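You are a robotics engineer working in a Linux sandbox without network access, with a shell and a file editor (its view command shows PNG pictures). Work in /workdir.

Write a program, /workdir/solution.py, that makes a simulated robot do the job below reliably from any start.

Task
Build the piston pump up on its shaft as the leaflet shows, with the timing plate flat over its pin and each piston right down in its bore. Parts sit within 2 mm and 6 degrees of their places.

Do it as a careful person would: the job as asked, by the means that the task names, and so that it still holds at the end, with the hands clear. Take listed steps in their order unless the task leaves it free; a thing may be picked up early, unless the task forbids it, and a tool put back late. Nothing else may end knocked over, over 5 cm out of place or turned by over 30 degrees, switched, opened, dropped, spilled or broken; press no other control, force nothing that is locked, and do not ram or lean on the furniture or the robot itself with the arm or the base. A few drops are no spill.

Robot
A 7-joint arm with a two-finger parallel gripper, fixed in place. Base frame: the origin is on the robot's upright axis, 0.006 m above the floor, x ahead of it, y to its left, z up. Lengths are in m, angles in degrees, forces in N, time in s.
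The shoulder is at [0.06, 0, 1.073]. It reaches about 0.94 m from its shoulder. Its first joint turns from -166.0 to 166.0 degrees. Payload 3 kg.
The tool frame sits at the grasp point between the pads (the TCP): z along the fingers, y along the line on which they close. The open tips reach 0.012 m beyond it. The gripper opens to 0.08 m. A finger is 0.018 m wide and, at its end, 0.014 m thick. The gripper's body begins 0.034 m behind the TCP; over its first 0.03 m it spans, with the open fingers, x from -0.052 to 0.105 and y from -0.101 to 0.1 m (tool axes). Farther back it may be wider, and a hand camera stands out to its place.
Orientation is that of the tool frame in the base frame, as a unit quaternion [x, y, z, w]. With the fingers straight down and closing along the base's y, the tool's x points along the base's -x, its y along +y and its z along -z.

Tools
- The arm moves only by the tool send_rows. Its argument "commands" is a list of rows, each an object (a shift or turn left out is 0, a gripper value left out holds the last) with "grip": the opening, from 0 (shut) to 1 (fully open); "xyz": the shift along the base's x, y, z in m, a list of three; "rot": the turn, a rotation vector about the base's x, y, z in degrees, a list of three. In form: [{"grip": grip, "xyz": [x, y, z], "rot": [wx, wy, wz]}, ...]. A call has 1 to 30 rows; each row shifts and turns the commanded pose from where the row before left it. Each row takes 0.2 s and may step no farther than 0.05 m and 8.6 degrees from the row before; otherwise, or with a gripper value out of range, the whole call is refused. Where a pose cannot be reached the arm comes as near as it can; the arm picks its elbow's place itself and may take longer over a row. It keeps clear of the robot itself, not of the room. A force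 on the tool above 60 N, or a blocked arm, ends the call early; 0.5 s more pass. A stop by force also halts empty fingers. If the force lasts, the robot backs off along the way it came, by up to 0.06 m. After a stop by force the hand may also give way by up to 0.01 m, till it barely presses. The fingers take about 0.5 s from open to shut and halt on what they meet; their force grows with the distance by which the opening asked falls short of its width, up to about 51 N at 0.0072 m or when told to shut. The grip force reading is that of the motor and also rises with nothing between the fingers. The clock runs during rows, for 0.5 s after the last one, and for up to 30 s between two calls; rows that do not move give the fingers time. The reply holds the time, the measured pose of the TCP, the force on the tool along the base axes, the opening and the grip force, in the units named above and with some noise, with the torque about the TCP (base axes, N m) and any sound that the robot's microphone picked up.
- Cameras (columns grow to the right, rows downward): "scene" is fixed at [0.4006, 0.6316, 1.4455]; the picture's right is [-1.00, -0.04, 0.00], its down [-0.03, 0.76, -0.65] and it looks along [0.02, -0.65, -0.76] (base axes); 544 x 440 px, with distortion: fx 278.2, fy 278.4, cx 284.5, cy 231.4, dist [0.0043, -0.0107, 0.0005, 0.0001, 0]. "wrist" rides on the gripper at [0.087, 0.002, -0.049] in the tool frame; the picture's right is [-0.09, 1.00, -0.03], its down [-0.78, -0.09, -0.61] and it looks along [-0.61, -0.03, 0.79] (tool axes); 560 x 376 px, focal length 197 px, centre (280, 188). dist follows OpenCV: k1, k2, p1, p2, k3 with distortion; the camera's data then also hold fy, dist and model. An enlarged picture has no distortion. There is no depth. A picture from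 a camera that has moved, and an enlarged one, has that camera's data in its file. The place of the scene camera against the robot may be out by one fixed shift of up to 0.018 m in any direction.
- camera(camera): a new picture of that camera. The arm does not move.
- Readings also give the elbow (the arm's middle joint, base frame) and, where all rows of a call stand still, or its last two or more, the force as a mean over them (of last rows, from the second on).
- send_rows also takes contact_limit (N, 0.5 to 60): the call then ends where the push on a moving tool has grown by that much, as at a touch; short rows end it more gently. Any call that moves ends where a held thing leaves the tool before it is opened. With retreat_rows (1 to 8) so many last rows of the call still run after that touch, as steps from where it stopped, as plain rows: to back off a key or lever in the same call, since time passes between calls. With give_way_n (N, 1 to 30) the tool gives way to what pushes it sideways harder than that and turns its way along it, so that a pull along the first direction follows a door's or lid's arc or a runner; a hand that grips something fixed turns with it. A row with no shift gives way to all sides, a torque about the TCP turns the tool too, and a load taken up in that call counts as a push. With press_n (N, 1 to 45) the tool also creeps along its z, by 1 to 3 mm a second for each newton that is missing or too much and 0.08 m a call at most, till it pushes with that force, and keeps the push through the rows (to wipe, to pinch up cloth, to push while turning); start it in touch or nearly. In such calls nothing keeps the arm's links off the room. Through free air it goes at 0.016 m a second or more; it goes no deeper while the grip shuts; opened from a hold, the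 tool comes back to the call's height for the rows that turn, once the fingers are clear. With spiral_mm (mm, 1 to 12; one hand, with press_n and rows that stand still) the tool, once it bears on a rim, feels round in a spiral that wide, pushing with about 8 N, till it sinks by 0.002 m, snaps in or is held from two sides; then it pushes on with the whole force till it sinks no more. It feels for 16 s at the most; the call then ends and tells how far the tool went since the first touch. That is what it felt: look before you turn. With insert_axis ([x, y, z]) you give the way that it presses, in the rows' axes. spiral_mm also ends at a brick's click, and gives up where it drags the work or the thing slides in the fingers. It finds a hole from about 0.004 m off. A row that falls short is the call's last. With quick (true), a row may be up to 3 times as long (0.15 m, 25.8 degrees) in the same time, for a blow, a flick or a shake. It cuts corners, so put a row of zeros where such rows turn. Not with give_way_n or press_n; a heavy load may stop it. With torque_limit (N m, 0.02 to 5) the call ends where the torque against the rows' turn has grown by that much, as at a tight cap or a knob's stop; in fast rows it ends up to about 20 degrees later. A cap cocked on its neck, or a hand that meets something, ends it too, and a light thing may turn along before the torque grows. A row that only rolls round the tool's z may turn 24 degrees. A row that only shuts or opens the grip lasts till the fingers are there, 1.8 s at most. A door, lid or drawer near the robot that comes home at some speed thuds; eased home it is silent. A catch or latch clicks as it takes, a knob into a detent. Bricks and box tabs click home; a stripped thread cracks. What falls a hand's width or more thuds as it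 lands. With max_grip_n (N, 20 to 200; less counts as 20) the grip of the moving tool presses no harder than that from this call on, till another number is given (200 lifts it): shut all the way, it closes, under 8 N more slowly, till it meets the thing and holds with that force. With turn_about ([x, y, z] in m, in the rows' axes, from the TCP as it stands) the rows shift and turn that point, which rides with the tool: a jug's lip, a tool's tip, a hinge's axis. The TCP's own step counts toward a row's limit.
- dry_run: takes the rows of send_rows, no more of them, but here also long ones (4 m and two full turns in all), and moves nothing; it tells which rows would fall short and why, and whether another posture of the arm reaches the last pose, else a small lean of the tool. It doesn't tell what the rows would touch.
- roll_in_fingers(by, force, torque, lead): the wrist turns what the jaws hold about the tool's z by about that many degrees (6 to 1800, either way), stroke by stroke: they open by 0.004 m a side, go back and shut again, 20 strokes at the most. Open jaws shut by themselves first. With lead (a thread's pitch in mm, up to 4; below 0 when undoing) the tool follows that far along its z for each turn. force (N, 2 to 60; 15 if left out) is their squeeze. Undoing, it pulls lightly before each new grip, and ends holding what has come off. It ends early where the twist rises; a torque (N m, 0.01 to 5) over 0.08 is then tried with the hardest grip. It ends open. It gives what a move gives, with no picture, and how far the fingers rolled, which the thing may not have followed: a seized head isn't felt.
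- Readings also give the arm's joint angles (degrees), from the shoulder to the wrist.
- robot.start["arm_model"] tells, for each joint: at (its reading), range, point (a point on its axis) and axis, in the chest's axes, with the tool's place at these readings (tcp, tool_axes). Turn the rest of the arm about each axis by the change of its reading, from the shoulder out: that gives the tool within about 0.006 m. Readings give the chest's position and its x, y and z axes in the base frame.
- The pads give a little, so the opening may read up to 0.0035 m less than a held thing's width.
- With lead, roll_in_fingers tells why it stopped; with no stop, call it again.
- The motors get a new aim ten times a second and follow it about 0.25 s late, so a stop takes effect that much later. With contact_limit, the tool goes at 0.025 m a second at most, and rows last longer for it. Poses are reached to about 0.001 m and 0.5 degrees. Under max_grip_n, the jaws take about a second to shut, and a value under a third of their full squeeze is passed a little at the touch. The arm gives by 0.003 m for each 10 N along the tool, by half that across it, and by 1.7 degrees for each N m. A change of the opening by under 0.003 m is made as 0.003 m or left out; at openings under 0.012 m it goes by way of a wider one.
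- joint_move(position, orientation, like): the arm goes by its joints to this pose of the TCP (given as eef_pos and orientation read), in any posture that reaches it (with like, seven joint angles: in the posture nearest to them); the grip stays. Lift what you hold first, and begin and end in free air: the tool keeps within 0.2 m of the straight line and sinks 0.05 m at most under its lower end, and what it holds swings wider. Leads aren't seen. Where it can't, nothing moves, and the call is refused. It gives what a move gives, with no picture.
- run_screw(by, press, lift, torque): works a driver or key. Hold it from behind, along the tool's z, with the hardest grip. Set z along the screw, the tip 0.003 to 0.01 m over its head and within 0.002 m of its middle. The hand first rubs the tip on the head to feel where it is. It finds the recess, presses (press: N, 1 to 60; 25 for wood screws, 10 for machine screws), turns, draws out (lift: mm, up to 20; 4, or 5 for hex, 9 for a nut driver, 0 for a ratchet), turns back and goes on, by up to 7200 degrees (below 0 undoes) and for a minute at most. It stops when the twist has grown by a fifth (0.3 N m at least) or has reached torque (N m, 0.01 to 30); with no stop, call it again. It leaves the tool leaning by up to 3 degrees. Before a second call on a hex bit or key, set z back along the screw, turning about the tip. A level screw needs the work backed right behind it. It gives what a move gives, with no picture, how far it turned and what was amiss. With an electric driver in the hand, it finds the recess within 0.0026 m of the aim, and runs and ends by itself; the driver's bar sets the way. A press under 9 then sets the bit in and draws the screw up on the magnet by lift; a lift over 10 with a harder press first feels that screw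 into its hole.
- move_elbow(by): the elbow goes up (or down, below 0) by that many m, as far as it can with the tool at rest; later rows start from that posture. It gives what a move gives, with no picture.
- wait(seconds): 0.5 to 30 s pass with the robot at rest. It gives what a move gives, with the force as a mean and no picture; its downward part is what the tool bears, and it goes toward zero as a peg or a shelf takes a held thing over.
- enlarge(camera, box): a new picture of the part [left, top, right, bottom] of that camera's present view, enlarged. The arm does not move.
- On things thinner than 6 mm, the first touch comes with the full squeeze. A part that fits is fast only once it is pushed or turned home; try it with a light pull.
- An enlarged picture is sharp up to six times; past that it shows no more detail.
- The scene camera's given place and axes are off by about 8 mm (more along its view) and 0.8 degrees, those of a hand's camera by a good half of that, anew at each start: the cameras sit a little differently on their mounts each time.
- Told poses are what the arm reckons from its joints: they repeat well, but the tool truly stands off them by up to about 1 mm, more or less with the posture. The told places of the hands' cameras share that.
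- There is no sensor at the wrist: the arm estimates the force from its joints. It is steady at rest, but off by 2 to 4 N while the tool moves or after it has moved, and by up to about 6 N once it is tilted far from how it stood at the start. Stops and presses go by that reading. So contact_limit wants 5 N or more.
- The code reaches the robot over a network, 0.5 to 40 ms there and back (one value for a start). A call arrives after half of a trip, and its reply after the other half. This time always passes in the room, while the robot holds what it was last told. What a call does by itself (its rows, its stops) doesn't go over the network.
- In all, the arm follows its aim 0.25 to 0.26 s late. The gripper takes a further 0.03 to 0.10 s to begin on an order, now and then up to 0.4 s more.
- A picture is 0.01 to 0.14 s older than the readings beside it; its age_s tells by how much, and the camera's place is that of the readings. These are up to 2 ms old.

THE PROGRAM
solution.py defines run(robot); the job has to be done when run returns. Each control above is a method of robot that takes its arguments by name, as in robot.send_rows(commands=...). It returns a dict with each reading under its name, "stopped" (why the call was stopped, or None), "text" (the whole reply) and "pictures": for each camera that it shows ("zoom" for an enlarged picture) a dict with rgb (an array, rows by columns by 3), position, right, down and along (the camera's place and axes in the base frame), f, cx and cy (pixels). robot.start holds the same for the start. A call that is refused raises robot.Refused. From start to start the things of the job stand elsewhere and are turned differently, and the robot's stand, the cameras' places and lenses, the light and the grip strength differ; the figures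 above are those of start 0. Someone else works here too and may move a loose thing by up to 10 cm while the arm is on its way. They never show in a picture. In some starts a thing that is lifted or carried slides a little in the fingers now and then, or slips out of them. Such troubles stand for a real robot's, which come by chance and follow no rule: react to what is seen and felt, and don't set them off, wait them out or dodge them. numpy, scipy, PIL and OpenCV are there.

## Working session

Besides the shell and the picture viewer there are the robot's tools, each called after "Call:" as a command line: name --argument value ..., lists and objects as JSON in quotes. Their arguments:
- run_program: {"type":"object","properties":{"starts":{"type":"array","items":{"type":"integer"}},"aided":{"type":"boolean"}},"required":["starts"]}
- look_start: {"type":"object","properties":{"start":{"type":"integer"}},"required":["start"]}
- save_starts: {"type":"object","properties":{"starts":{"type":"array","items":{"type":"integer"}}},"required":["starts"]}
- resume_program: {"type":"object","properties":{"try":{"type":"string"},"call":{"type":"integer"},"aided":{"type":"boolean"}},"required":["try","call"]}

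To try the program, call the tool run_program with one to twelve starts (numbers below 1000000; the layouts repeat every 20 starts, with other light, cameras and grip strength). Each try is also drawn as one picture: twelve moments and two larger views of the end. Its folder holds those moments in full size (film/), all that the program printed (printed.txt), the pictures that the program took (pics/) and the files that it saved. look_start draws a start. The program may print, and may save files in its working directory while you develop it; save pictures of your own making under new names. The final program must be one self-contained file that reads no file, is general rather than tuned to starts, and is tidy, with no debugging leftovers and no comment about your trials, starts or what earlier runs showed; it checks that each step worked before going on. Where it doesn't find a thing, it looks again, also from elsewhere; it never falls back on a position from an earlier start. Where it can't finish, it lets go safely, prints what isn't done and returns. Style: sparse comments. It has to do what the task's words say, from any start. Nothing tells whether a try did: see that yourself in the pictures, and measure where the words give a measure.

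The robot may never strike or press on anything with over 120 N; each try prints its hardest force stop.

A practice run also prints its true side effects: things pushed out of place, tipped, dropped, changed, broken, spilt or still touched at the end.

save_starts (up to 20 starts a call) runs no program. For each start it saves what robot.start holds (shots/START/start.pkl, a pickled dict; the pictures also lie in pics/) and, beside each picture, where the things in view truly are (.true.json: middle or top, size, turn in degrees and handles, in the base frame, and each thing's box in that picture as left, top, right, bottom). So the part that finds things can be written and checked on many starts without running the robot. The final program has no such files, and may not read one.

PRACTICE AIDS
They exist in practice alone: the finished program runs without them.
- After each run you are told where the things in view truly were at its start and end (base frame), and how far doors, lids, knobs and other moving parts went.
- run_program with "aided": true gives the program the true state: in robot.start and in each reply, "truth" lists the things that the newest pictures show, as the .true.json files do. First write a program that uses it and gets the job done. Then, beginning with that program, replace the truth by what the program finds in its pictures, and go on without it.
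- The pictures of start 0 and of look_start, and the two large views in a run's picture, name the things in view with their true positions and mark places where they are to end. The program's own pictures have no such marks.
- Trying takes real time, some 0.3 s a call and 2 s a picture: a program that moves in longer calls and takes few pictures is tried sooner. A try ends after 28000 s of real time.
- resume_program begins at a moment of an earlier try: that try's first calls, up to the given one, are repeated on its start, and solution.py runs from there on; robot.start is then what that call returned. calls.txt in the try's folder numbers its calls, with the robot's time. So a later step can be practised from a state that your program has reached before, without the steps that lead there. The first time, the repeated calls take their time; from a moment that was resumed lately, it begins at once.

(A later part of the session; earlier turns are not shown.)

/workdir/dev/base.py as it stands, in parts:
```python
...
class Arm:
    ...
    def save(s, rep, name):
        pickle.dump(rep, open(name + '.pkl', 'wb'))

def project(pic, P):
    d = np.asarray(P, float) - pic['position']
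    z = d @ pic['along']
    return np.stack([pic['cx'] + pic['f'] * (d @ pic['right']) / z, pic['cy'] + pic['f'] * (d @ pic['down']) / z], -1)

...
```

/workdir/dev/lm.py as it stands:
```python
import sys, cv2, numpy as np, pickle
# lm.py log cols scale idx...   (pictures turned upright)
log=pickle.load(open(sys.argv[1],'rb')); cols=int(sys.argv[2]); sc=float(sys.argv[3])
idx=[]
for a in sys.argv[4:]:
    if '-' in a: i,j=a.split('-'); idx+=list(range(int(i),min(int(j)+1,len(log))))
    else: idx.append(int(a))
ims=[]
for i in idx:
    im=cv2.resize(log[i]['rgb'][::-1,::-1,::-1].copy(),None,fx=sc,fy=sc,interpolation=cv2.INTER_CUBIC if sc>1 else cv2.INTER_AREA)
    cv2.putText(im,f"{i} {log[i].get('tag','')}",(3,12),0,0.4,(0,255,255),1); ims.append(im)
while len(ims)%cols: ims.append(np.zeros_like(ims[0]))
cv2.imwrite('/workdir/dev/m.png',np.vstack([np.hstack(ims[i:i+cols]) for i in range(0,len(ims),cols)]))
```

View /workdir/dev/m.png

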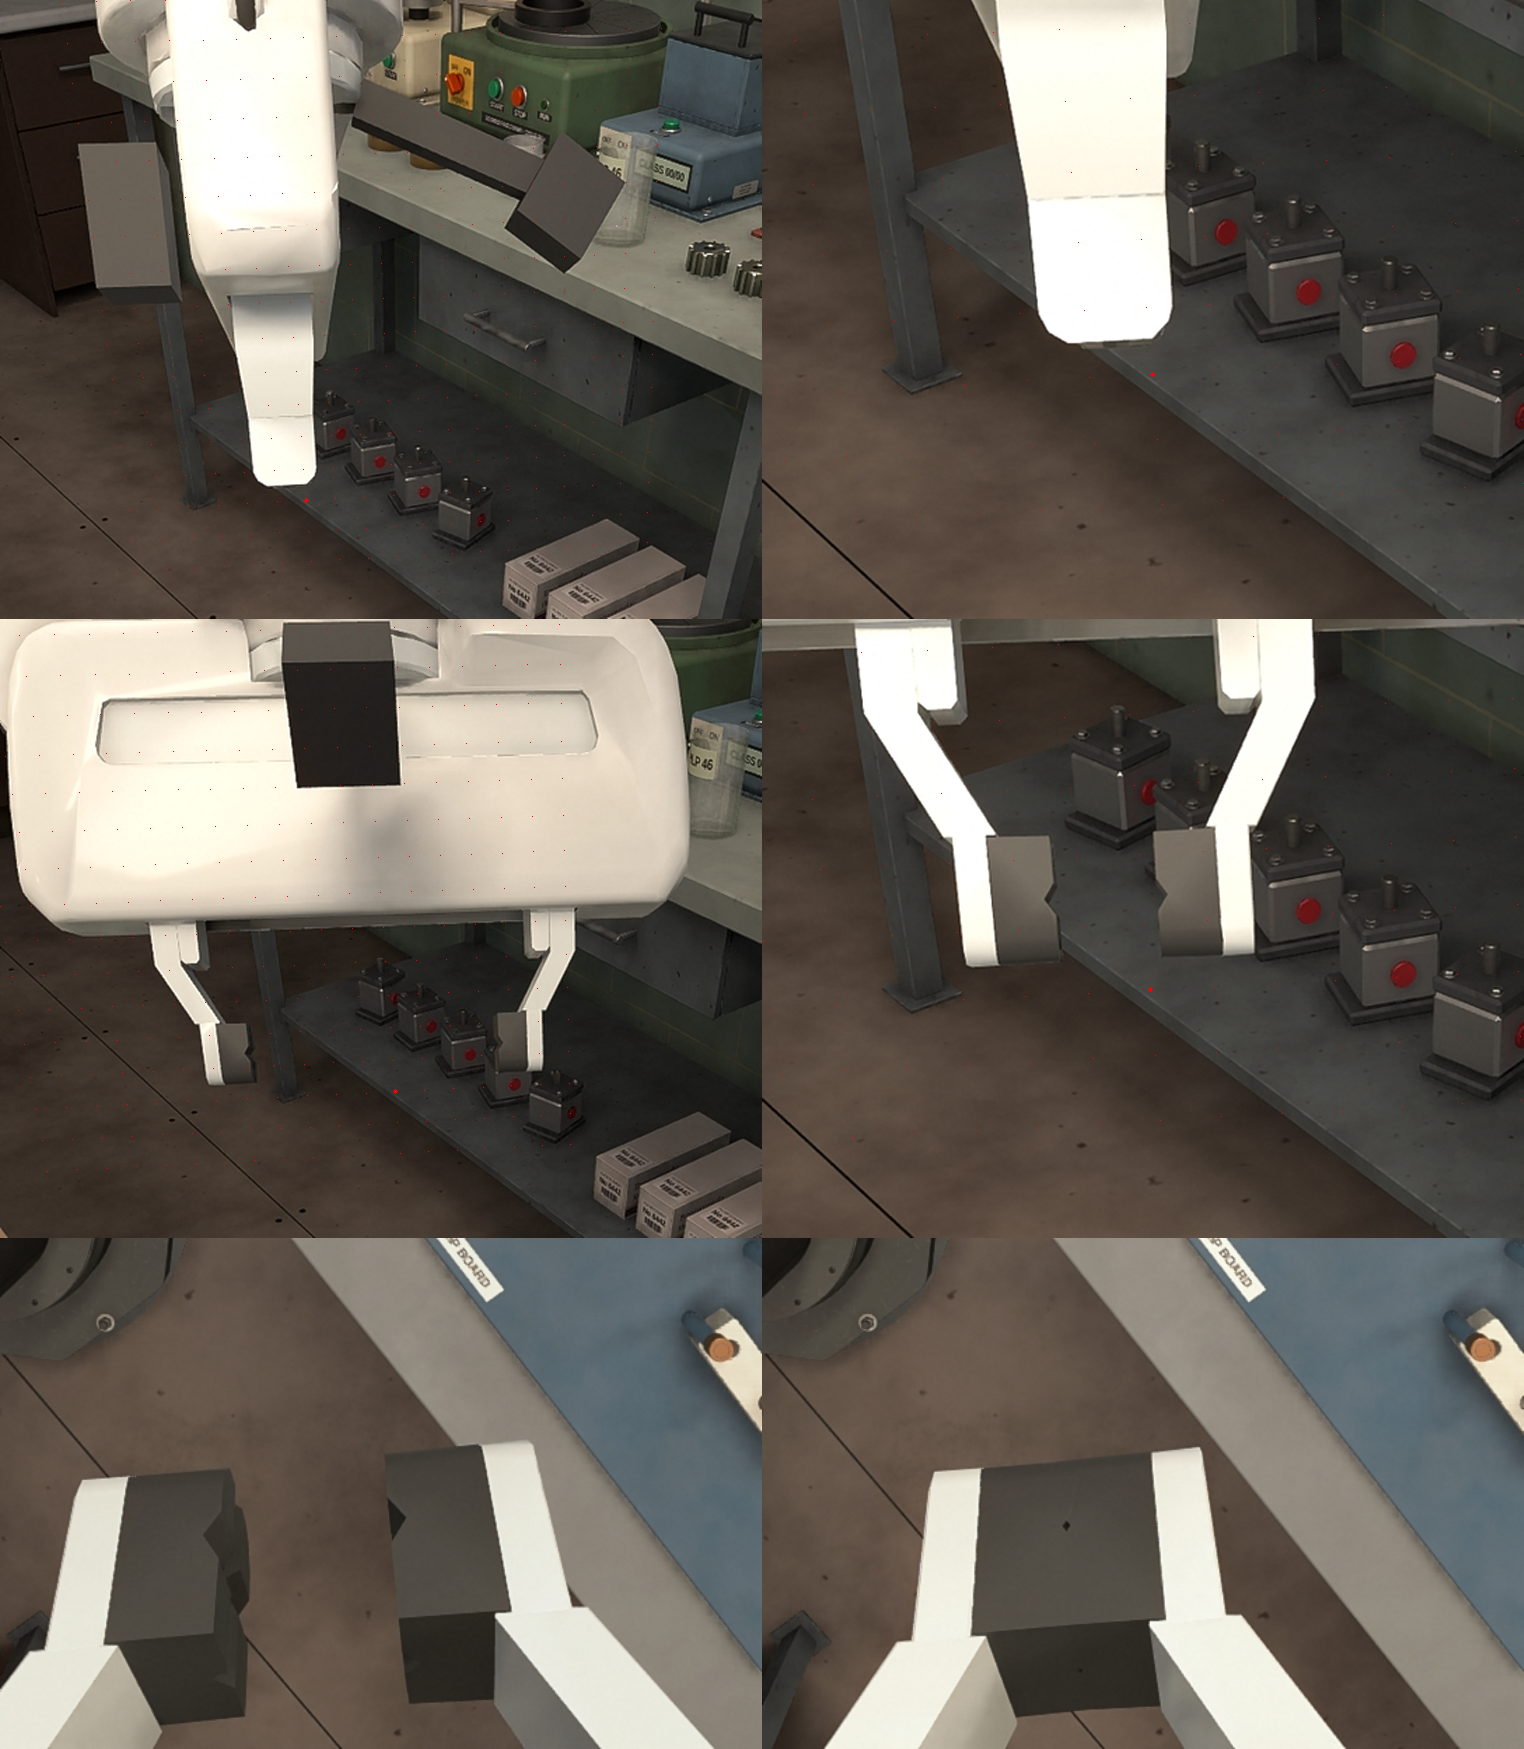

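```bash
cd /workdir && python3 - <<'EOF'
import pickle, numpy as np, cv2
exec(open('dev/base.py').read())
np.set_printoptions(precision=3,suppress=True,linewidth=200)
for s in range(20):
    st=pickle.load(open(f'shots/{s}/start.pkl','rb')); w=st['pictures']['wrist']
    R=Rot.from_quat(st['orientation']).as_matrix()
    print(s,R.T@(w['position']-st['eef_pos']), R.T@w['along'], R.T@w['right'], w['f'], project(w,st['eef_pos']).round(), [k for k in w if k in('dist','fy')])
EOF
python3 dev/lm.py runs/005_start0/log.pkl 4 0.7 2-12
```

```text
0 [ 0.087  0.002 -0.05 ] [-0.615 -0.032  0.788] [-0.09   0.995 -0.03 ] 197.0 [290. 268.] []
1 [ 0.086  0.004 -0.05 ] [-0.583 -0.034  0.812] [-0.015  0.999  0.032] 185.9 [277. 272.] []
2 [ 0.094  0.003 -0.05 ] [-0.566 -0.017  0.824] [-0.061  0.998 -0.022] 191.3 [283. 289.] []
3 [ 0.092  0.003 -0.046] [-0.553  0.032  0.832] [ 0.026  0.999 -0.022] 165.2 [268. 283.] []
4 [ 0.089 -0.005 -0.045] [-0.58  -0.067  0.812] [0.036 0.994 0.107] 170.1 [293. 279.] []
5 [ 0.083 -0.002 -0.046] [-0.622  0.038  0.782] [ 0.006  0.999 -0.044] 171.0 [280. 259.] []
6 [ 0.091 -0.001 -0.047] [-0.607 -0.025  0.795] [0.03  0.998 0.054] 197.4 [281. 282.] []
7 [ 0.092  0.005 -0.047] [-0.49   0.     0.872] [0.004 1.    0.002] 190.3 [268. 314.] []
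8 [ 0.09  -0.003 -0.045] [-0.51   0.054  0.859] [-0.02   0.997 -0.074] 196.9 [283. 315.] []
9 [ 0.089  0.005 -0.05 ] [-0.607 -0.03   0.794] [-0.016  1.     0.026] 177.2 [277. 265.] []
10 [ 0.092  0.003 -0.049] [-0.489  0.053  0.87 ] [ 0.067  0.998 -0.024] 173.7 [260. 298.] []
11 [ 0.091 -0.004 -0.048] [-0.594 -0.054  0.802] [-0.086  0.996  0.003] 207.5 [307. 287.] []
12 [ 0.085  0.004 -0.046] [-0.513 -0.012  0.858] [0.012 1.    0.021] 208.4 [270. 310.] []
13 [ 0.09  -0.002 -0.045] [-0.613  0.022  0.79 ] [0.045 0.999 0.006] 204.4 [276. 287.] []
14 [ 0.087  0.003 -0.048] [-0.573 -0.017  0.82 ] [-0.042  0.999 -0.008] 200.4 [280. 287.] []
15 [ 0.095 -0.002 -0.05 ] [-0.567  0.008  0.823] [0.035 0.999 0.014] 206.1 [278. 296.] []
16 [ 0.091  0.003 -0.046] [-0.579 -0.017  0.815] [0.074 0.995 0.073] 182.3 [266. 284.] []
17 [ 0.092 -0.005 -0.05 ] [-0.553  0.024  0.833] [-0.004  1.    -0.032] 207.7 [289. 298.] []
18 [ 0.088  0.002 -0.05 ] [-0.628 -0.057  0.776] [-0.11   0.994 -0.016] 175.8 [292. 256.] []
19 [ 0.09   0.    -0.046] [-0.531 -0.01   0.848] [-0.08   0.996 -0.038] 169.3 [291. 289.] []
```

View /workdir/dev/m.png

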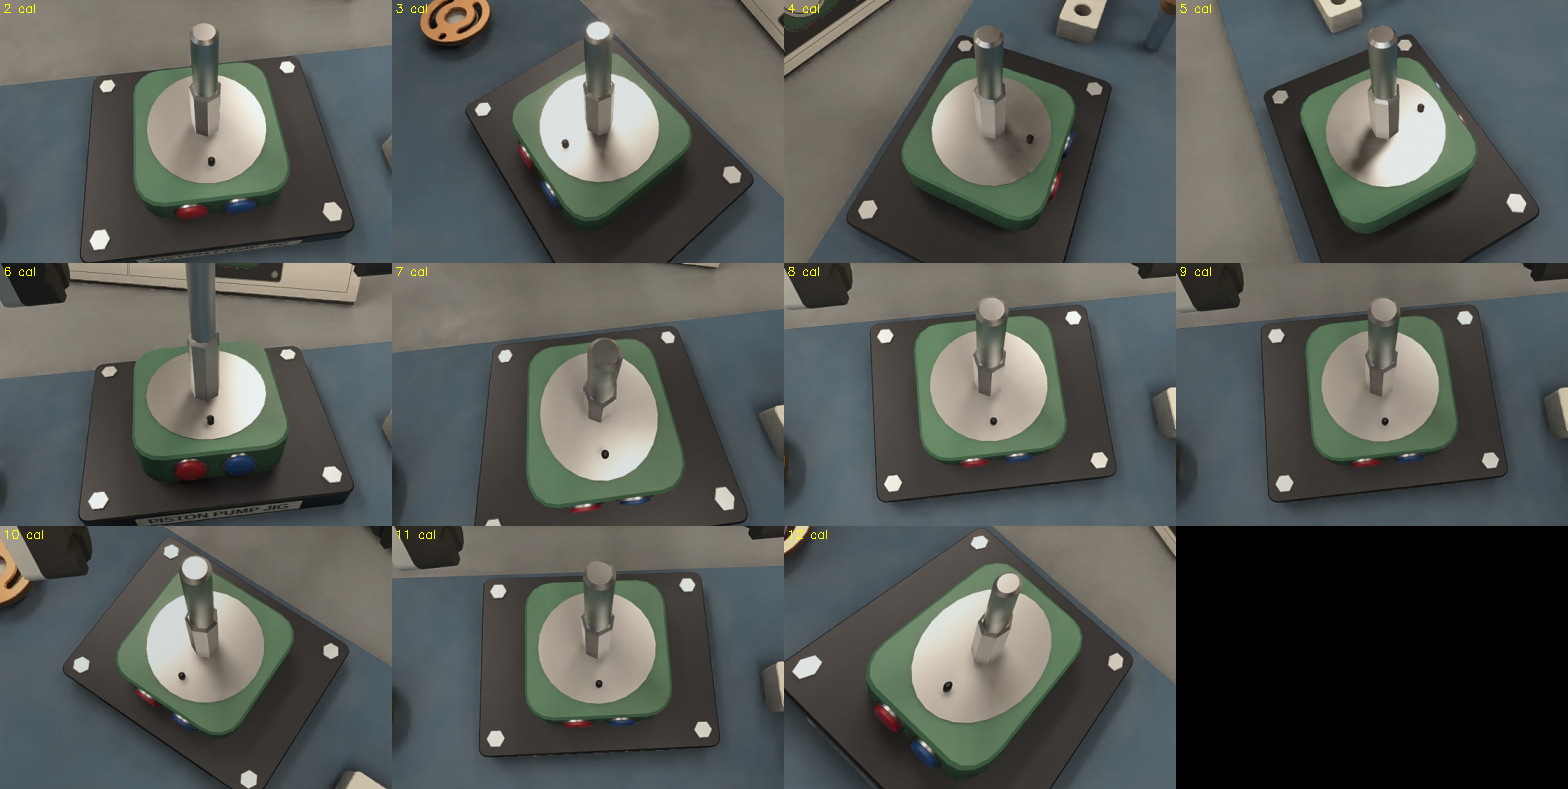

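```bash
cd /workdir && cat > dev/geo.py <<'EOF'
import numpy as np, cv2, pickle
from scipy.spatial.transform import Rotation as Rot
from scipy.optimize import least_squares
np.set_printoptions(precision=3,suppress=True,linewidth=200)
def frame(R=None, t=(0,0,0)):
    T=np.eye(4)
    if R is not None: T[:3,:3]=R
    T[:3,3]=t; return T
def twist(v): return frame(Rot.from_rotvec(v[3:6],degrees=True).as_matrix(), v[:3])
def apply(T,P): return np.asarray(P,float)@T[:3,:3].T+T[:3,3]
inv=np.linalg.inv
class Shot:
    def __init__(s,pic,fix=np.eye(4)):
        s.pic=pic; s.rgb=pic['rgb']
        s.told=frame(Rot.from_matrix(np.array([pic['right'],pic['down'],pic['along']]).T).as_matrix(), np.array(pic['position'])*1000)
        s.f=pic['f']; s.c=np.array([pic['cx'],pic['cy']])-0.5
        s.T=s.told@fix
    def project(s,P,T=None):
        q=apply(inv(s.T if T is None else T),P)
        return s.c+s.f*q[...,:2]/q[...,2:]
    def hit(s,uv,z):
        uv=np.asarray(uv,float)
        d=np.concatenate([(uv-s.c)/s.f,np.ones(uv.shape[:-1]+(1,))],-1)@s.T[:3,:3].T
        return s.T[:3,3]+d*((z-s.T[2,3])/d[...,2:])
    def flat(s,c,half,res):
        g=np.arange(-half,half+1e-6,res); X,Y=np.meshgrid(g,-g)
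        uv=s.project(np.stack([X+c[0],Y+c[1],0*X+c[2]],-1)).astype(np.float32)
        return cv2.remap(s.rgb,uv[...,0],uv[...,1],cv2.INTER_CUBIC)
EOF
cat > dev/cal0.py <<'EOF'
exec(open('dev/geo.py').read())
L=[Shot(p) for p in pickle.load(open('runs/005_start0/log.pkl','rb'))[2:]]
B=twist([697,318,742,0,0,-51])
P0=apply(B,[[sx*60,sy*45,15] for sx in(-1,1) for sy in(-1,1)])
obs=[]
for i,s in enumerate(L):
    g=cv2.GaussianBlur(s.rgb,(0,0),0.7).min(2).astype(float)
    for j,P in enumerate(P0):
        u=s.project(P)
        n,lab,st,cen=cv2.connectedComponentsWithStats((g>105).astype(np.uint8))
        ok=[k for k in range(1,n) if 100<st[k,4]<1600 and np.linalg.norm(cen[k]-u)<30 and st[k,1]>0 and st[k,1]+st[k,3]<376]
        if len(ok)==1: obs.append((i,j,cen[ok[0]]))
print(len(obs))
def res(x):
    F=twist(x[:6]); P=x[6:18].reshape(4,3)
    return np.concatenate([(L[i].project(P[j],L[i].told@F)-L[i].c)*(1+x[18]*kf)+L[i].c-u for i,j,u in obs])
for kf in (0,1):
    r=least_squares(res,np.r_[np.zeros(6),P0.ravel(),0],loss='soft_l1')
    print(r.x[:6],r.x[18], np.sqrt(np.mean(r.fun**2))); print(apply(inv(B),r.x[6:18].reshape(4,3)))
    for i in range(len(L)): print(i, np.array([e for (a,_,_),e in zip(obs,r.fun.reshape(-1,2)) if a==i]).ravel().round(1))
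    if kf==0: np.save('dev/fix0.npy',r.x[:6])
for s in L: 
    E=frame(Rot.from_quat(s.pic['quat']).as_matrix(),np.array(s.pic['eef'])*1000); M=inv(E)@s.told
    print(M[:3,3],Rot.from_matrix(M[:3,:3]).as_rotvec(degrees=True))
EOF
python3 dev/cal0.py
```

```text
24
[ 6.405 -7.461  1.846  0.348 -0.101  0.428] 0.0 6.907482776026395
[[-62.236 -47.015  17.991]
 [-62.936  47.286  18.318]
 [ 60.769 -46.097  18.144]
 [ 60.106  48.058  17.575]]
0 [ -0.    0.4   0.    0.1 -32.7  34.8]
1 [-0.8  0.5]
2 [ 0.3  0.2  0.  -0.8]
3 [ 0.2  0.1 -0.3 -0. ]
4 [-0.3 -0.3 -0.2 -0.1]
5 [ 0.1  0.2  0.7 -0.4]
6 [ 0.5 -0.5  0.4 -0.4  0.3 -0.5]
7 [-0.3  0.6 -0.4  0.7 -0.5  0.4]
8 [ 0.6 -1. ]
9 [-0.  -0.1 -0.1 -0.2  0.2 -0. ]
10 [ 0.1  0.1  0.5 -0.2]
[ 6.476 -7.39   3.388  0.367 -0.126  0.429] -0.007243575219346882 6.888935069732173
[[-62.18  -46.96   18.073]
 [-62.895  47.186  18.464]
 [ 60.768 -46.109  18.19 ]
 [ 60.118  48.082  17.542]]
0 [  0.    0.3  -0.    0.1 -32.5  34.9]
1 [-1.   0.6]
2 [ 0.2  0.2  0.1 -0.8]
3 [ 0.3  0.1 -0.3 -0. ]
4 [-0.2 -0.2 -0.2 -0.1]
5 [ 0.3 -0.   0.6 -0.5]
6 [ 0.4 -0.4  0.4 -0.5  0.4 -0.5]
7 [-0.3  0.7 -0.4  0.6 -0.5  0.4]
8 [ 0.5 -0.9]
9 [-0.1 -0.  -0.1 -0.3  0.2 -0.1]
10 [ 0.2 -0.1  0.2  0. ]
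[ 86.677   1.918 -49.09 ] [-29.986 -30.291  91.966]
[ 86.744   1.692 -49.286] [-29.893 -30.138  91.844]
[ 86.378   1.547 -49.262] [-30.129 -30.117  91.933]
[ 86.317   1.704 -49.377] [-30.121 -30.09   91.986]
[ 86.451   1.687 -49.319] [-29.945 -30.146  91.856]
[ 86.607   1.642 -49.455] [-29.998 -30.18   91.916]
[ 86.254   1.64  -49.386] [-30.007 -30.212  91.955]
[ 86.449   1.673 -48.999] [-30.058 -30.239  91.909]
[ 86.306   1.317 -48.984] [-29.963 -30.236  91.972]
[ 86.446   1.568 -49.299] [-30.047 -30.114  91.984]
[ 86.377   1.589 -48.913] [-29.927 -30.248  91.879]
```

```bash
cd /workdir && cat >> dev/geo.py <<'EOF'
def edge_marks(shot, uv, n, reach, keep=6):
    if not hasattr(shot,'img'): shot.img=cv2.GaussianBlur(np.sqrt(shot.rgb.astype(np.float32)+16)*20,(0,0),0.7)
    o=np.arange(-reach-1,reach+1.01,0.5); t=n[:,::-1]*[1,-1]
    prof=0
    for a in (-2,-1,0,1,2):
        q=(uv[:,None]+o[None,:,None]*n[:,None]+a*t[:,None]).astype(np.float32)
        prof=prof+cv2.remap(shot.img,q[...,0],q[...,1],cv2.INTER_LINEAR,borderMode=cv2.BORDER_REPLICATE)/5
    g=np.linalg.norm(prof[:,2:]-prof[:,:-2],axis=2)/np.sqrt(3)
    a,b,c=g[:,:-2],g[:,1:-1],g[:,2:]
    peak=(b>a)&(b>=c)
    off=o[2:-2]+0.25*(a-c)/np.minimum(a-2*b+c,-1e-6)*peak
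    st=b*peak
    k=np.argsort(-st,1)[:,:keep]
    return np.take_along_axis(off,k,1),np.take_along_axis(st,k,1)
def behind(P,E,c,r,z0,z1):
    d=E-P; dz=np.where(abs(d[:,2])<1e-6,1e-6,d[:,2])
    ta,tb=(z0-P[:,2])/dz,(z1-P[:,2])/dz
    lo,hi=np.maximum(np.minimum(ta,tb),0),np.minimum(np.maximum(ta,tb),1)
    q=P[:,:2]-c
    t=np.clip(-(q*d[:,:2]).sum(1)/((d[:,:2]**2).sum(1)+1e-9),lo,hi)
    return (hi>lo)&(np.linalg.norm(q+t[:,None]*d[:,:2],axis=1)<r)
class Shape:
    def __init__(s): s.P=[];s.T=[];s.N=[];s.walls=[];s.solids=[]
    def ring(s,r,z,at=(0,0),face=(0,1),n=48,span=(0,360)):
        a=np.radians(span[0]+(np.arange(n)+.5)/n*(span[1]-span[0])); c,sn=np.cos(a),np.sin(a)
        s.P.append(np.c_[at[0]+r*c,at[1]+r*sn,z+0*a]); s.T.append(np.c_[-sn,c,0*a]); s.N.append(np.c_[face[0]*c,face[0]*sn,face[1]+0*a])
    def line(s,a,b,face=(0,0,1),n=5):
        a,b=np.array(a,float),np.array(b,float); t=(np.arange(n)[:,None]+1)/(n+1)
        s.P.append(a+t*(b-a)); s.T.append(0*t+(b-a)/np.linalg.norm(b-a)); s.N.append(0*t+np.array(face))
    def poly(s,k,r,z,turn,at=(0,0),face=(0,1),n=5):
        for i in range(k):
            a,b=np.radians(turn+360/k*i),np.radians(turn+360/k*(i+1)); m=(a+b)/2
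            s.line([at[0]+r*np.cos(a),at[1]+r*np.sin(a),z],[at[0]+r*np.cos(b),at[1]+r*np.sin(b),z],(face[0]*np.cos(m),face[0]*np.sin(m),face[1]),n)
    def outline(s,E):
        P,T,N=list(s.P),list(s.T),list(s.N)
        for r,z0,z1,n in s.walls:
            d=np.hypot(*E[:2]); h=np.arccos(min(r/d,1)); z=np.linspace(z0,z1,n+2)[1:-1]
            for a in np.arctan2(E[1],E[0])+np.array([h,-h]):
                P.append(np.c_[r*np.cos(a)+0*z,r*np.sin(a)+0*z,z]); T.append(np.tile([0,0,1.],(n,1))); N.append(T[-1]*(1 if d>2*r else -1))
        P,T,N=map(np.vstack,(P,T,N))
        V=E-P; ok=(N*V).sum(1)>0.15*np.linalg.norm(V,axis=1)*np.linalg.norm(N,axis=1)
        for c,r,z0,z1 in s.solids: ok&=~(behind(P,E,c,r,z0,z1)&(P[:,2]<z0))
        return P,T,ok
def fit(shots,build,x0,sigmas=(6,4,2.5,1.5,1,1),prior=None,verbose=False):
    # build(x, i) -> shape, T_part, T_cam
    x=np.array(x0,float)
    def pts(x,i):
        sh,T,C=build(x,i); P,Tn,ok=sh.outline(apply(inv(T),C[:3,3]))
        return shots[i].project(apply(T,P),C),shots[i].project(apply(T,P+0.1*Tn),C),ok
    for sg in sigmas:
        J=[];O=[];S=[];I=[]
        for i,s in enumerate(shots):
            u,u2,ok=pts(x,i); t=u2-u; n=t[:,::-1]*[1,-1]/np.linalg.norm(t,axis=1,keepdims=True)
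            ok&=(u>4).all(1)&(u<np.array(s.rgb.shape[1::-1])-5).all(1)
            if not ok.any(): continue
            J.append(np.stack([((pts(x+e*1e-3,i)[0]-u)*n).sum(1)[ok]/1e-3 for e in np.eye(len(x))],1))
            o,st=edge_marks(s,u[ok],n[ok],np.ceil(2.5*sg+1)); O.append(o);S.append(st); I.append(np.full(ok.sum(),i))
        J,O,S,I=np.vstack(J),np.vstack(O),np.vstack(S),np.concatenate(I)
        S=S**2/(S**2+9); d=np.zeros(len(x))
        lam=np.full(len(x),1e-3) if prior is None else 1/np.array(prior,float)**2
        for it in range(12):
            r=O-(J@d)[:,None]; w=S*np.exp(-r**2/2/sg**2); w=w/(w.sum(1,keepdims=True)+0.15)
            W=w.sum(1); d=np.linalg.solve(J.T@(J*W[:,None])+np.diag(lam),J.T@(w*O).sum(1)-lam*(x-x0))
        x+=d
    if verbose: print('support',[round(W[I==i].mean(),2) for i in range(len(shots))],'rms',[round(float(np.sqrt((w*r*r)[I==i].sum()/W[I==i].sum())),2) for i in range(len(shots))])
    return x
def draw(shots,build,x,k=2,cols=2,out='dev/m.png'):
    ims=[]
    for i,s in enumerate(shots):
        sh,T,C=build(x,i); P,Tn,ok=sh.outline(apply(inv(T),C[:3,3]))
        im=cv2.resize(s.rgb[:,:,::-1],None,fx=k,fy=k,interpolation=cv2.INTER_CUBIC)
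        for u in s.project(apply(T,P[ok]),C): cv2.circle(im,tuple(np.round(((u+.5)*k-.5)*8).astype(int)),8,(0,0,255),-1,cv2.LINE_AA,3)
        ims.append(im[::-1,::-1])
    while len(ims)%cols: ims.append(0*ims[0])
    cv2.imwrite(out,np.vstack([np.hstack(ims[i:i+cols]) for i in range(0,len(ims),cols)]))
EOF
cat > dev/cal1.py <<'EOF'
exec(open('dev/geo.py').read())
F=twist(np.load('dev/fix0.npy'))
A=[Shot(p,F) for p in pickle.load(open('runs/004_start0/log.pkl','rb'))]
def ray(s,u): 
    u=np.array([559,375])-np.array(u); d=s.T[:3,:3]@np.r_[(u-s.c)/s.f,1]; return s.T[:3,3],d/np.linalg.norm(d)
def tri(*obs):
    M=0;b=0
    for i,u in obs:
        o,d=ray(A[i],u); Q=np.eye(3)-np.outer(d,d); M=M+Q;b=b+Q@o
    return np.linalg.solve(M,b)
def onaxis(i,u,c):
    o,d=ray(A[i],u); t=((c[:2]-o[:2])@d[:2])/(d[:2]@d[:2]); p=o+t*d; return np.linalg.norm(p[:2]-c[:2]).round(2),p[2].round(2)
top=tri((9,(285,57)),(12,(291,14))); print('top',top)
pin=tri((10,(317,217)),(12,(317,254))); print('pin',pin, np.linalg.norm((pin-top)[:2]))
for u in [(267,57),(264,64),(274,150),(272,157),(280,228),(212,230),(393,224)]: print(u,onaxis(9,u,top))
EOF
python3 dev/cal1.py
```

```text
top [696.782 318.494 861.356]
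pin [679.878 304.734 788.261] 21.795930329947357
(267, 57) (np.float64(4.4), np.float64(862.1))
(264, 64) (np.float64(5.43), np.float64(859.92))
(274, 150) (np.float64(6.2), np.float64(825.24))
(272, 157) (np.float64(7.14), np.float64(822.14))
(280, 228) (np.float64(8.29), np.float64(781.9))
(212, 230) (np.float64(31.4), np.float64(796.88))
(393, 224) (np.float64(32.68), np.float64(788.89))
```

```bash
cd /workdir && cat > dev/cal2.py <<'EOF'
exec(open('dev/geo.py').read())
f0=np.load('dev/fix0.npy')
A=[Shot(p) for p in pickle.load(open('runs/004_start0/log.pkl','rb'))[9:13]]+[Shot(p) for p in pickle.load(open('runs/005_start0/log.pkl','rb'))[2:]]
D=dict(x=696.8,y=318.4,z=783.5,yaw=-51,rf=32.8,bx=61.5,by=47,bz=-23.5,br=5.2,pr=21.8,pz=4,prr=1.9,top=77.7,rt=4.4,rs=5.8,zc=76.2,hr=8.0,hz=39,ha=-90,hr2=6.6,hz2=41.2)
K=list(D)
def build(x,i):
    d=dict(zip(K,x[6:])); s=Shape()
    s.ring(d['rf'],0,n=96)
    for sx in(-1,1):
        for sy in(-1,1): s.poly(6,d['br'],d['bz'],0,(sx*d['bx'],sy*d['by']),n=2)
    s.ring(d['prr'],d['pz'],(0,-d['pr']),n=16,face=(-1,0.2))
    s.ring(d['prr'],0,(0,-d['pr']),n=16,face=(1,0.2))
    s.ring(d['rt'],d['top'],n=32); s.ring(d['rs'],d['zc'],n=32,face=(1,1))
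    s.walls.append((d['rs'],44,75,12))
    s.poly(7,d['hr'],d['hz'],d['ha'],face=(1,0.7)); s.poly(7,d['hr2'],d['hz2'],d['ha'],face=(1,0.7)); s.poly(7,d['hr'],0,d['ha'],face=(1,0))
    for k in range(7):
        a=np.radians(d['ha']+k*360/7); c=d['hr']*np.array([np.cos(a),np.sin(a)])
        s.line([*c,0],[*c,38],(np.cos(a),np.sin(a),0.25),n=10)
    s.solids+=[((0,0),5.8,42,77),((0,0),8,0.1,39),((0,0),47,-23,-2)]
    return s,twist([d['x'],d['y'],d['z'],0,0,d['yaw']]),A[i].told@twist(x[:6])
_b=behind
x=fit(A,build,np.r_[f0,list(D.values())],sigmas=(4,3,2,1.5,1.2,1),verbose=True)
print(x[:6],{k:round(float(v),2) for k,v in zip(K,x[6:])})
np.save('dev/fix1.npy',x[:6])
draw(A[:4],build,x,k=1.4)
EOF
sed -i 's/ok&=~(behind(P,E,c,r,z0,z1)&(P\[:,2\]<z0))/ok\&=~(behind(P,E,c,r,z0,z1)\&(P[:,2]<z0)\&(np.linalg.norm(P[:,:2]-c,axis=1)>r+0.3))/' dev/geo.py; time python3 dev/cal2.py
```

```text
support [np.float64(0.83), np.float64(0.77), np.float64(0.8), np.float64(0.7), np.float64(0.83), np.float64(0.79), np.float64(0.81), np.float64(0.82), np.float64(0.82), np.float64(0.77), np.float64(0.8), np.float64(0.77), np.float64(0.8), np.float64(0.81), np.float64(0.79)] rms [0.63, 1.09, 0.7, 1.06, 0.55, 0.78, 0.61, 0.61, 0.79, 0.72, 0.66, 0.93, 0.72, 0.63, 0.73]
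[ 6.506 -7.481  1.79   0.451 -0.102  0.409] {'x': 696.79, 'y': 318.88, 'z': 783.09, 'yaw': -50.58, 'rf': 32.77, 'bx': 61.73, 'by': 47.29, 'bz': -23.78, 'br': 5.43, 'pr': 22.33, 'pz': 3.63, 'prr': 1.72, 'top': 78.26, 'rt': 4.35, 'rs': 5.76, 'zc': 76.67, 'hr': 7.92, 'hz': 40.68, 'ha': -89.85, 'hr2': 6.24, 'hz2': 38.29}
real	0m4.768s
user	0m5.513s
sys	0m0.103s
```

View /workdir/dev/m.png

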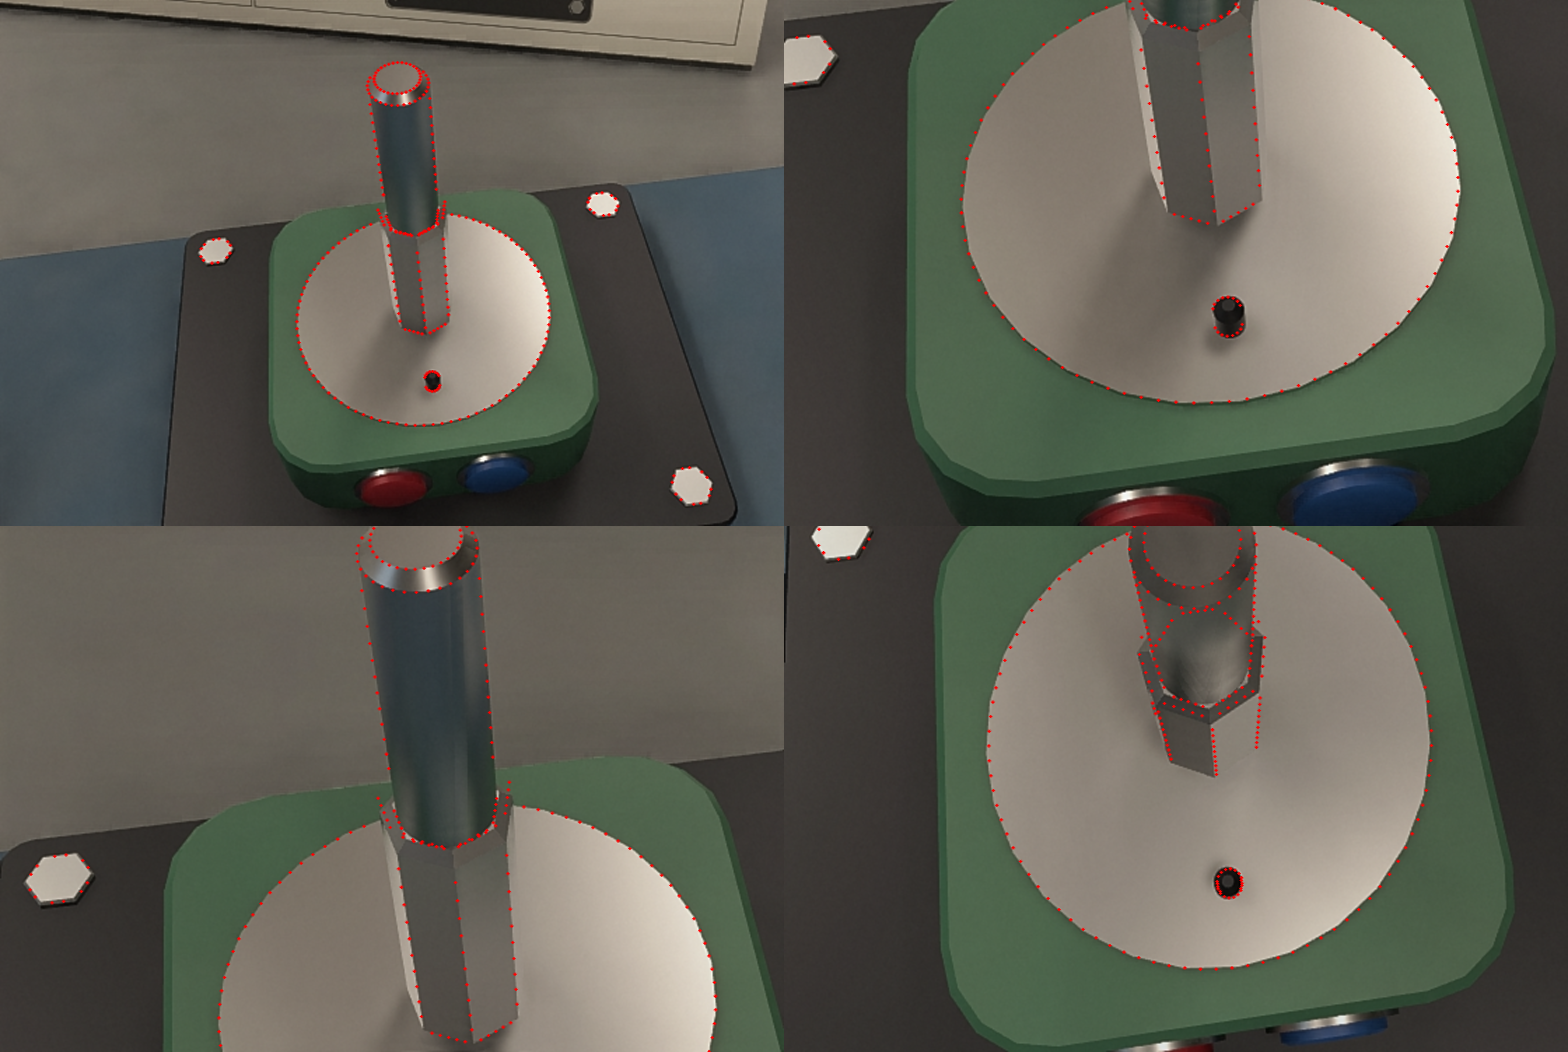

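```bash
cd /workdir && sed -i 's/hz=39,ha=-90,hr2=6.6,hz2=41.2/hz=35.8,ha=-90,hr2=6.3,hz2=38.2/; s/\[\*c,38\]/[*c,35]/; s/((0,0),8,0.1,39)/((0,0),7.3,0.1,36)/;s/((0,0),5.8,42,77)/((0,0),5.7,38.5,77)/' dev/cal2.py && sed -i 's/\[round(W\[I==i\].mean(),2)/[round(float(W[I==i].mean()),2)/' dev/geo.py && python3 dev/cal2.py && cat > dev/cal3.py <<'EOF'
exec(open('dev/geo.py').read())
F=twist(np.load('dev/fix1.npy'))
A=[Shot(p,F) for p in pickle.load(open('runs/004_start0/log.pkl','rb'))]
S=0.965
ims=[]
for i,c in [(14,(578,420,755.4)),(16,(516,495,753.4)),(18,(396,440,780.6)),(20,(352,391,755.3)),(22,(717,171,794.6)),(26,(843,7,757.3))]:
    half=30 if i not in(20,22) else 15
    im=A[i].flat(c,half*S,half*S/250)[:,:,::-1].copy()
    im=(255*(im/255.)**0.7).astype(np.uint8)
    ims.append(im)
cv2.imwrite('dev/m.png',np.vstack([np.hstack(ims[:3]),np.hstack(ims[3:])]))
EOF
python3 dev/cal3.py
```

```text
support [0.84, 0.75, 0.81, 0.72, 0.84, 0.8, 0.83, 0.84, 0.84, 0.79, 0.81, 0.78, 0.82, 0.82, 0.81] rms [0.59, 1.08, 0.68, 1.07, 0.49, 0.78, 0.54, 0.56, 0.74, 0.64, 0.62, 0.89, 0.67, 0.58, 0.62]
[ 6.513 -7.481  1.776  0.44  -0.102  0.412] {'x': 696.79, 'y': 318.88, 'z': 783.18, 'yaw': -50.58, 'rf': 32.76, 'bx': 61.71, 'by': 47.27, 'bz': -23.77, 'br': 5.43, 'pr': 22.33, 'pz': 3.61, 'prr': 1.72, 'top': 78.21, 'rt': 4.35, 'rs': 5.76, 'zc': 76.63, 'hr': 7.95, 'hz': 36.87, 'ha': -89.87, 'hr2': 6.22, 'hz2': 38.21}
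```

View /workdir/dev/m.png

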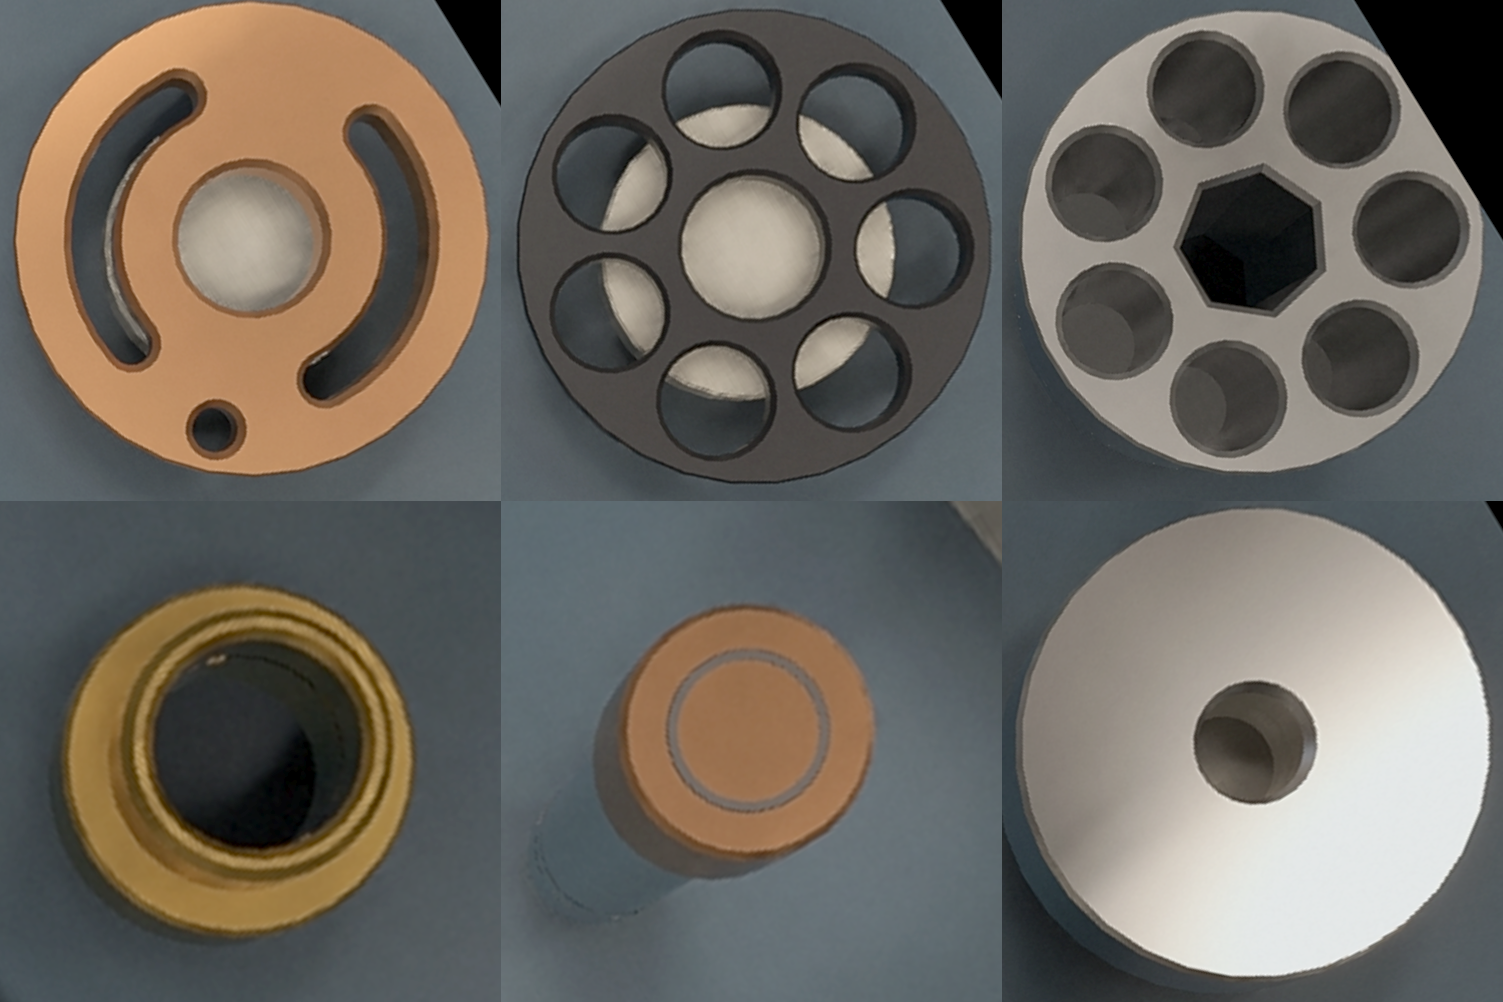

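```bash
cd /workdir && cat > dev/cal4.py <<'EOF'
exec(open('dev/geo.py').read())
F=twist(np.load('dev/fix1.npy'))
A=[Shot(p,F) for p in pickle.load(open('runs/004_start0/log.pkl','rb'))]
S=0.965
def pol(r,a): return r*np.array([np.cos(np.radians(a)),np.sin(np.radians(a))])
def hole(s,r,c,at=(0,0),n=24,span=(0,360)): s.ring(r+c,0,at,n=n,span=span); s.ring(r,-c,at,(-1,1),n=n,span=span)
def rim(s,r,c,z=0,n=64,span=(0,360)): s.ring(r-c,z,n=n,span=span); s.ring(r,z-c,face=(1,1),n=n,span=span)
def timing(d):
    s=Shape(); rim(s,d['R'],d['C']); hole(s,d['r'],d['c'],n=32); hole(s,d['ph'],d['c'],(0,-d['pr']))
    s.ring(d['R'],-d['h'],face=(1,0),n=64)
    for m in(0,180):
        sp=(m-d['sa'],m+d['sa']); hole(s,d['sr']+d['sw'],d['c'],span=sp,n=16); rim(s,d['sr']-d['sw'],d['c'],span=sp,n=12)
        hole(s,d['sw'],d['c'],pol(d['sr'],sp[0]),8,(sp[0]-180,sp[0])); hole(s,d['sw'],d['c'],pol(d['sr'],sp[1]),8,(sp[1],sp[1]+180))
    return s
def retainer(d):
    s=Shape(); rim(s,d['R'],d['C']); hole(s,d['r'],d['c'],n=32); s.ring(d['R'],-d['h'],face=(1,0),n=64)
    for k in range(7): hole(s,d['b'],d['cb'],pol(d['br'],-90+k*360/7+180/7*0))
    return s
def barrel(d):
    s=Shape(); rim(s,d['R'],d['C']); s.poly(7,d['r']+d['c']*1.11,0,90); s.poly(7,d['r'],-d['c'],90,face=(-1,1)); s.ring(d['R2'],-d['h'],face=(1,0),n=64); s.walls.append((d['R'],-30,-2,12))
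    for k in range(7): hole(s,d['b'],d['cb'],pol(d['br'],-90+k*360/7))
    return s
def guide(d):
    s=Shape(); rim(s,d['R1'],d['C'],n=32); hole(s,d['r'],d['c'],n=32); rim(s,d['R'],d['C2'],-d['h1'],n=48); s.ring(d['R1'],-d['h1'],face=(1,0),n=32); s.ring(d['R'],-d['h'],face=(1,0),n=48)
    s.walls+=[(d['R'],-13,-6,5),(d['R1'],-5,-1,4)]; s.solids.append(((0,0),8,-4.9,0))
    return s
def piston(d):
    s=Shape(); rim(s,d['R'],d['C'],n=32); s.ring(d['g1'],0,n=24); s.ring(d['g2'],0,n=24); s.ring(d['R'],-d['h1'],face=(1,0),n=32); s.ring(d['r'],-d['h'],face=(1,0),n=32)
    s.walls+=[(d['R'],-10,-1,8),(d['r'],-50,-16,20)]; s.solids.append(((0,0),7.6,-10.5,0))
    return s
def thrust(d):
    s=Shape(); rim(s,d['R'],d['C']); hole(s,d['r'],d['c'],n=32); s.ring(d['R'],-d['h'],face=(1,0),n=64)
    return s
out=[]
for fn,idx,D in [(timing,(13,14),dict(x=578.2,y=421.5,z=755.4,yaw=-11,R=28.5,C=0.5,r=8.6,c=0.8,ph=2.65,pr=23.2,h=5.5,sa=52,sr=19,sw=2.5)),
  (retainer,(15,16),dict(x=516.4,y=495.5,z=753.4,yaw=-40+180/7,R=28.5,C=0.4,r=8.45,c=0.6,h=3.6,b=6.5,cb=0.6,br=19.2)),
  (barrel,(17,18),dict(x=396,y=441.1,z=780.6,yaw=-86+180/7,R=28,C=0.6,r=8.6,c=0.8,h=39.4,R2=26,b=6.2,cb=0.75,br=19.2)),
  (guide,(19,20),dict(x=352.3,y=391.4,z=755.3,yaw=0,R1=8,C=0.5,r=6.4,c=0.5,R=11,C2=.5,h1=6,h=13.5)),
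  (piston,(23,24),dict(x=791.8,y=137,z=794.6,yaw=0,R=7.7,C=0.5,g1=4.4,g2=4.95,h1=10.5,r=6,h=53.5)),
  (thrust,(25,26),dict(x=843.4,y=8.1,z=757.3,yaw=0,R=28.5,C=0.6,r=6.5,c=0.9,h=7.4))]:
    K=list(D); sh=[A[i] for i in idx]
    def build(x,i):
        d=dict(zip(K,x)); T=twist([d['x'],d['y'],d['z'],0,0,d['yaw']]); T[:3,:3]*=S
        return fn(d),T,sh[i].T
    x=np.array(list(D.values()),float)
    x=fit(sh,build,x,sigmas=(6,4,3,2,1.5),prior=[9,9,9,5]+[.001]*(len(K)-4))
    x=fit(sh,build,x,sigmas=(3,2,1.5,1,1),prior=[9,9,9,5]+[1]*(len(K)-4),verbose=True)
    print(fn.__name__,{k:round(float(v),2) for k,v in zip(K,x)})
    draw(sh[:1],build,x,k=1.4,cols=1); out.append(cv2.imread('dev/m.png'))
cv2.imwrite('dev/m.png',np.vstack([np.hstack([o[:,130:680] if k!=4 else o[:,234:] for k,o in enumerate(out)][i:i+3]) for i in (0,3)]))
EOF
python3 dev/cal4.py
```

```text
support [0.8, 0.82] rms [0.9, 0.78]
timing {'x': 578.16, 'y': 421.15, 'z': 755.84, 'yaw': -10.57, 'R': 28.16, 'C': 0.02, 'r': 8.63, 'c': 0.9, 'ph': 2.69, 'pr': 23.3, 'h': 6.08, 'sa': 51.66, 'sr': 19.0, 'sw': 2.55}
support [0.85, 0.87] rms [0.48, 0.61]
retainer {'x': 516.21, 'y': 495.28, 'z': 754.48, 'yaw': -13.85, 'R': 28.08, 'C': -0.01, 'r': 9.19, 'c': 0.01, 'h': 3.94, 'b': 7.19, 'cb': -0.0, 'br': 18.98}
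support [0.67, 0.86] rms [1.18, 0.51]
barrel {'x': 395.83, 'y': 440.78, 'z': 781.53, 'yaw': -59.95, 'R': 27.47, 'C': 0.01, 'r': 8.52, 'c': 0.85, 'h': 38.68, 'R2': 28.35, 'b': 6.97, 'cb': 0.0, 'br': 18.97}
support [0.76, 0.82] rms [0.92, 0.98]
guide {'x': 352.66, 'y': 391.17, 'z': 756.27, 'yaw': 0.0, 'R1': 7.23, 'C': 0.02, 'r': 7.21, 'c': 0.0, 'R': 10.63, 'C2': -0.01, 'h1': 6.84, 'h': 14.14}
support [0.84, 0.81] rms [0.55, 0.62]
piston {'x': 791.03, 'y': 136.36, 'z': 795.9, 'yaw': 0.01, 'R': 7.6, 'C': 0.45, 'g1': 4.87, 'g2': 4.87, 'h1': 9.65, 'r': 5.98, 'h': 53.07}
support [0.82, 0.82] rms [0.58, 0.64]
thrust {'x': 842.65, 'y': 7.59, 'z': 758.35, 'yaw': 0.04, 'R': 27.78, 'C': 0.01, 'r': 6.38, 'c': 1.0, 'h': 8.04}
```

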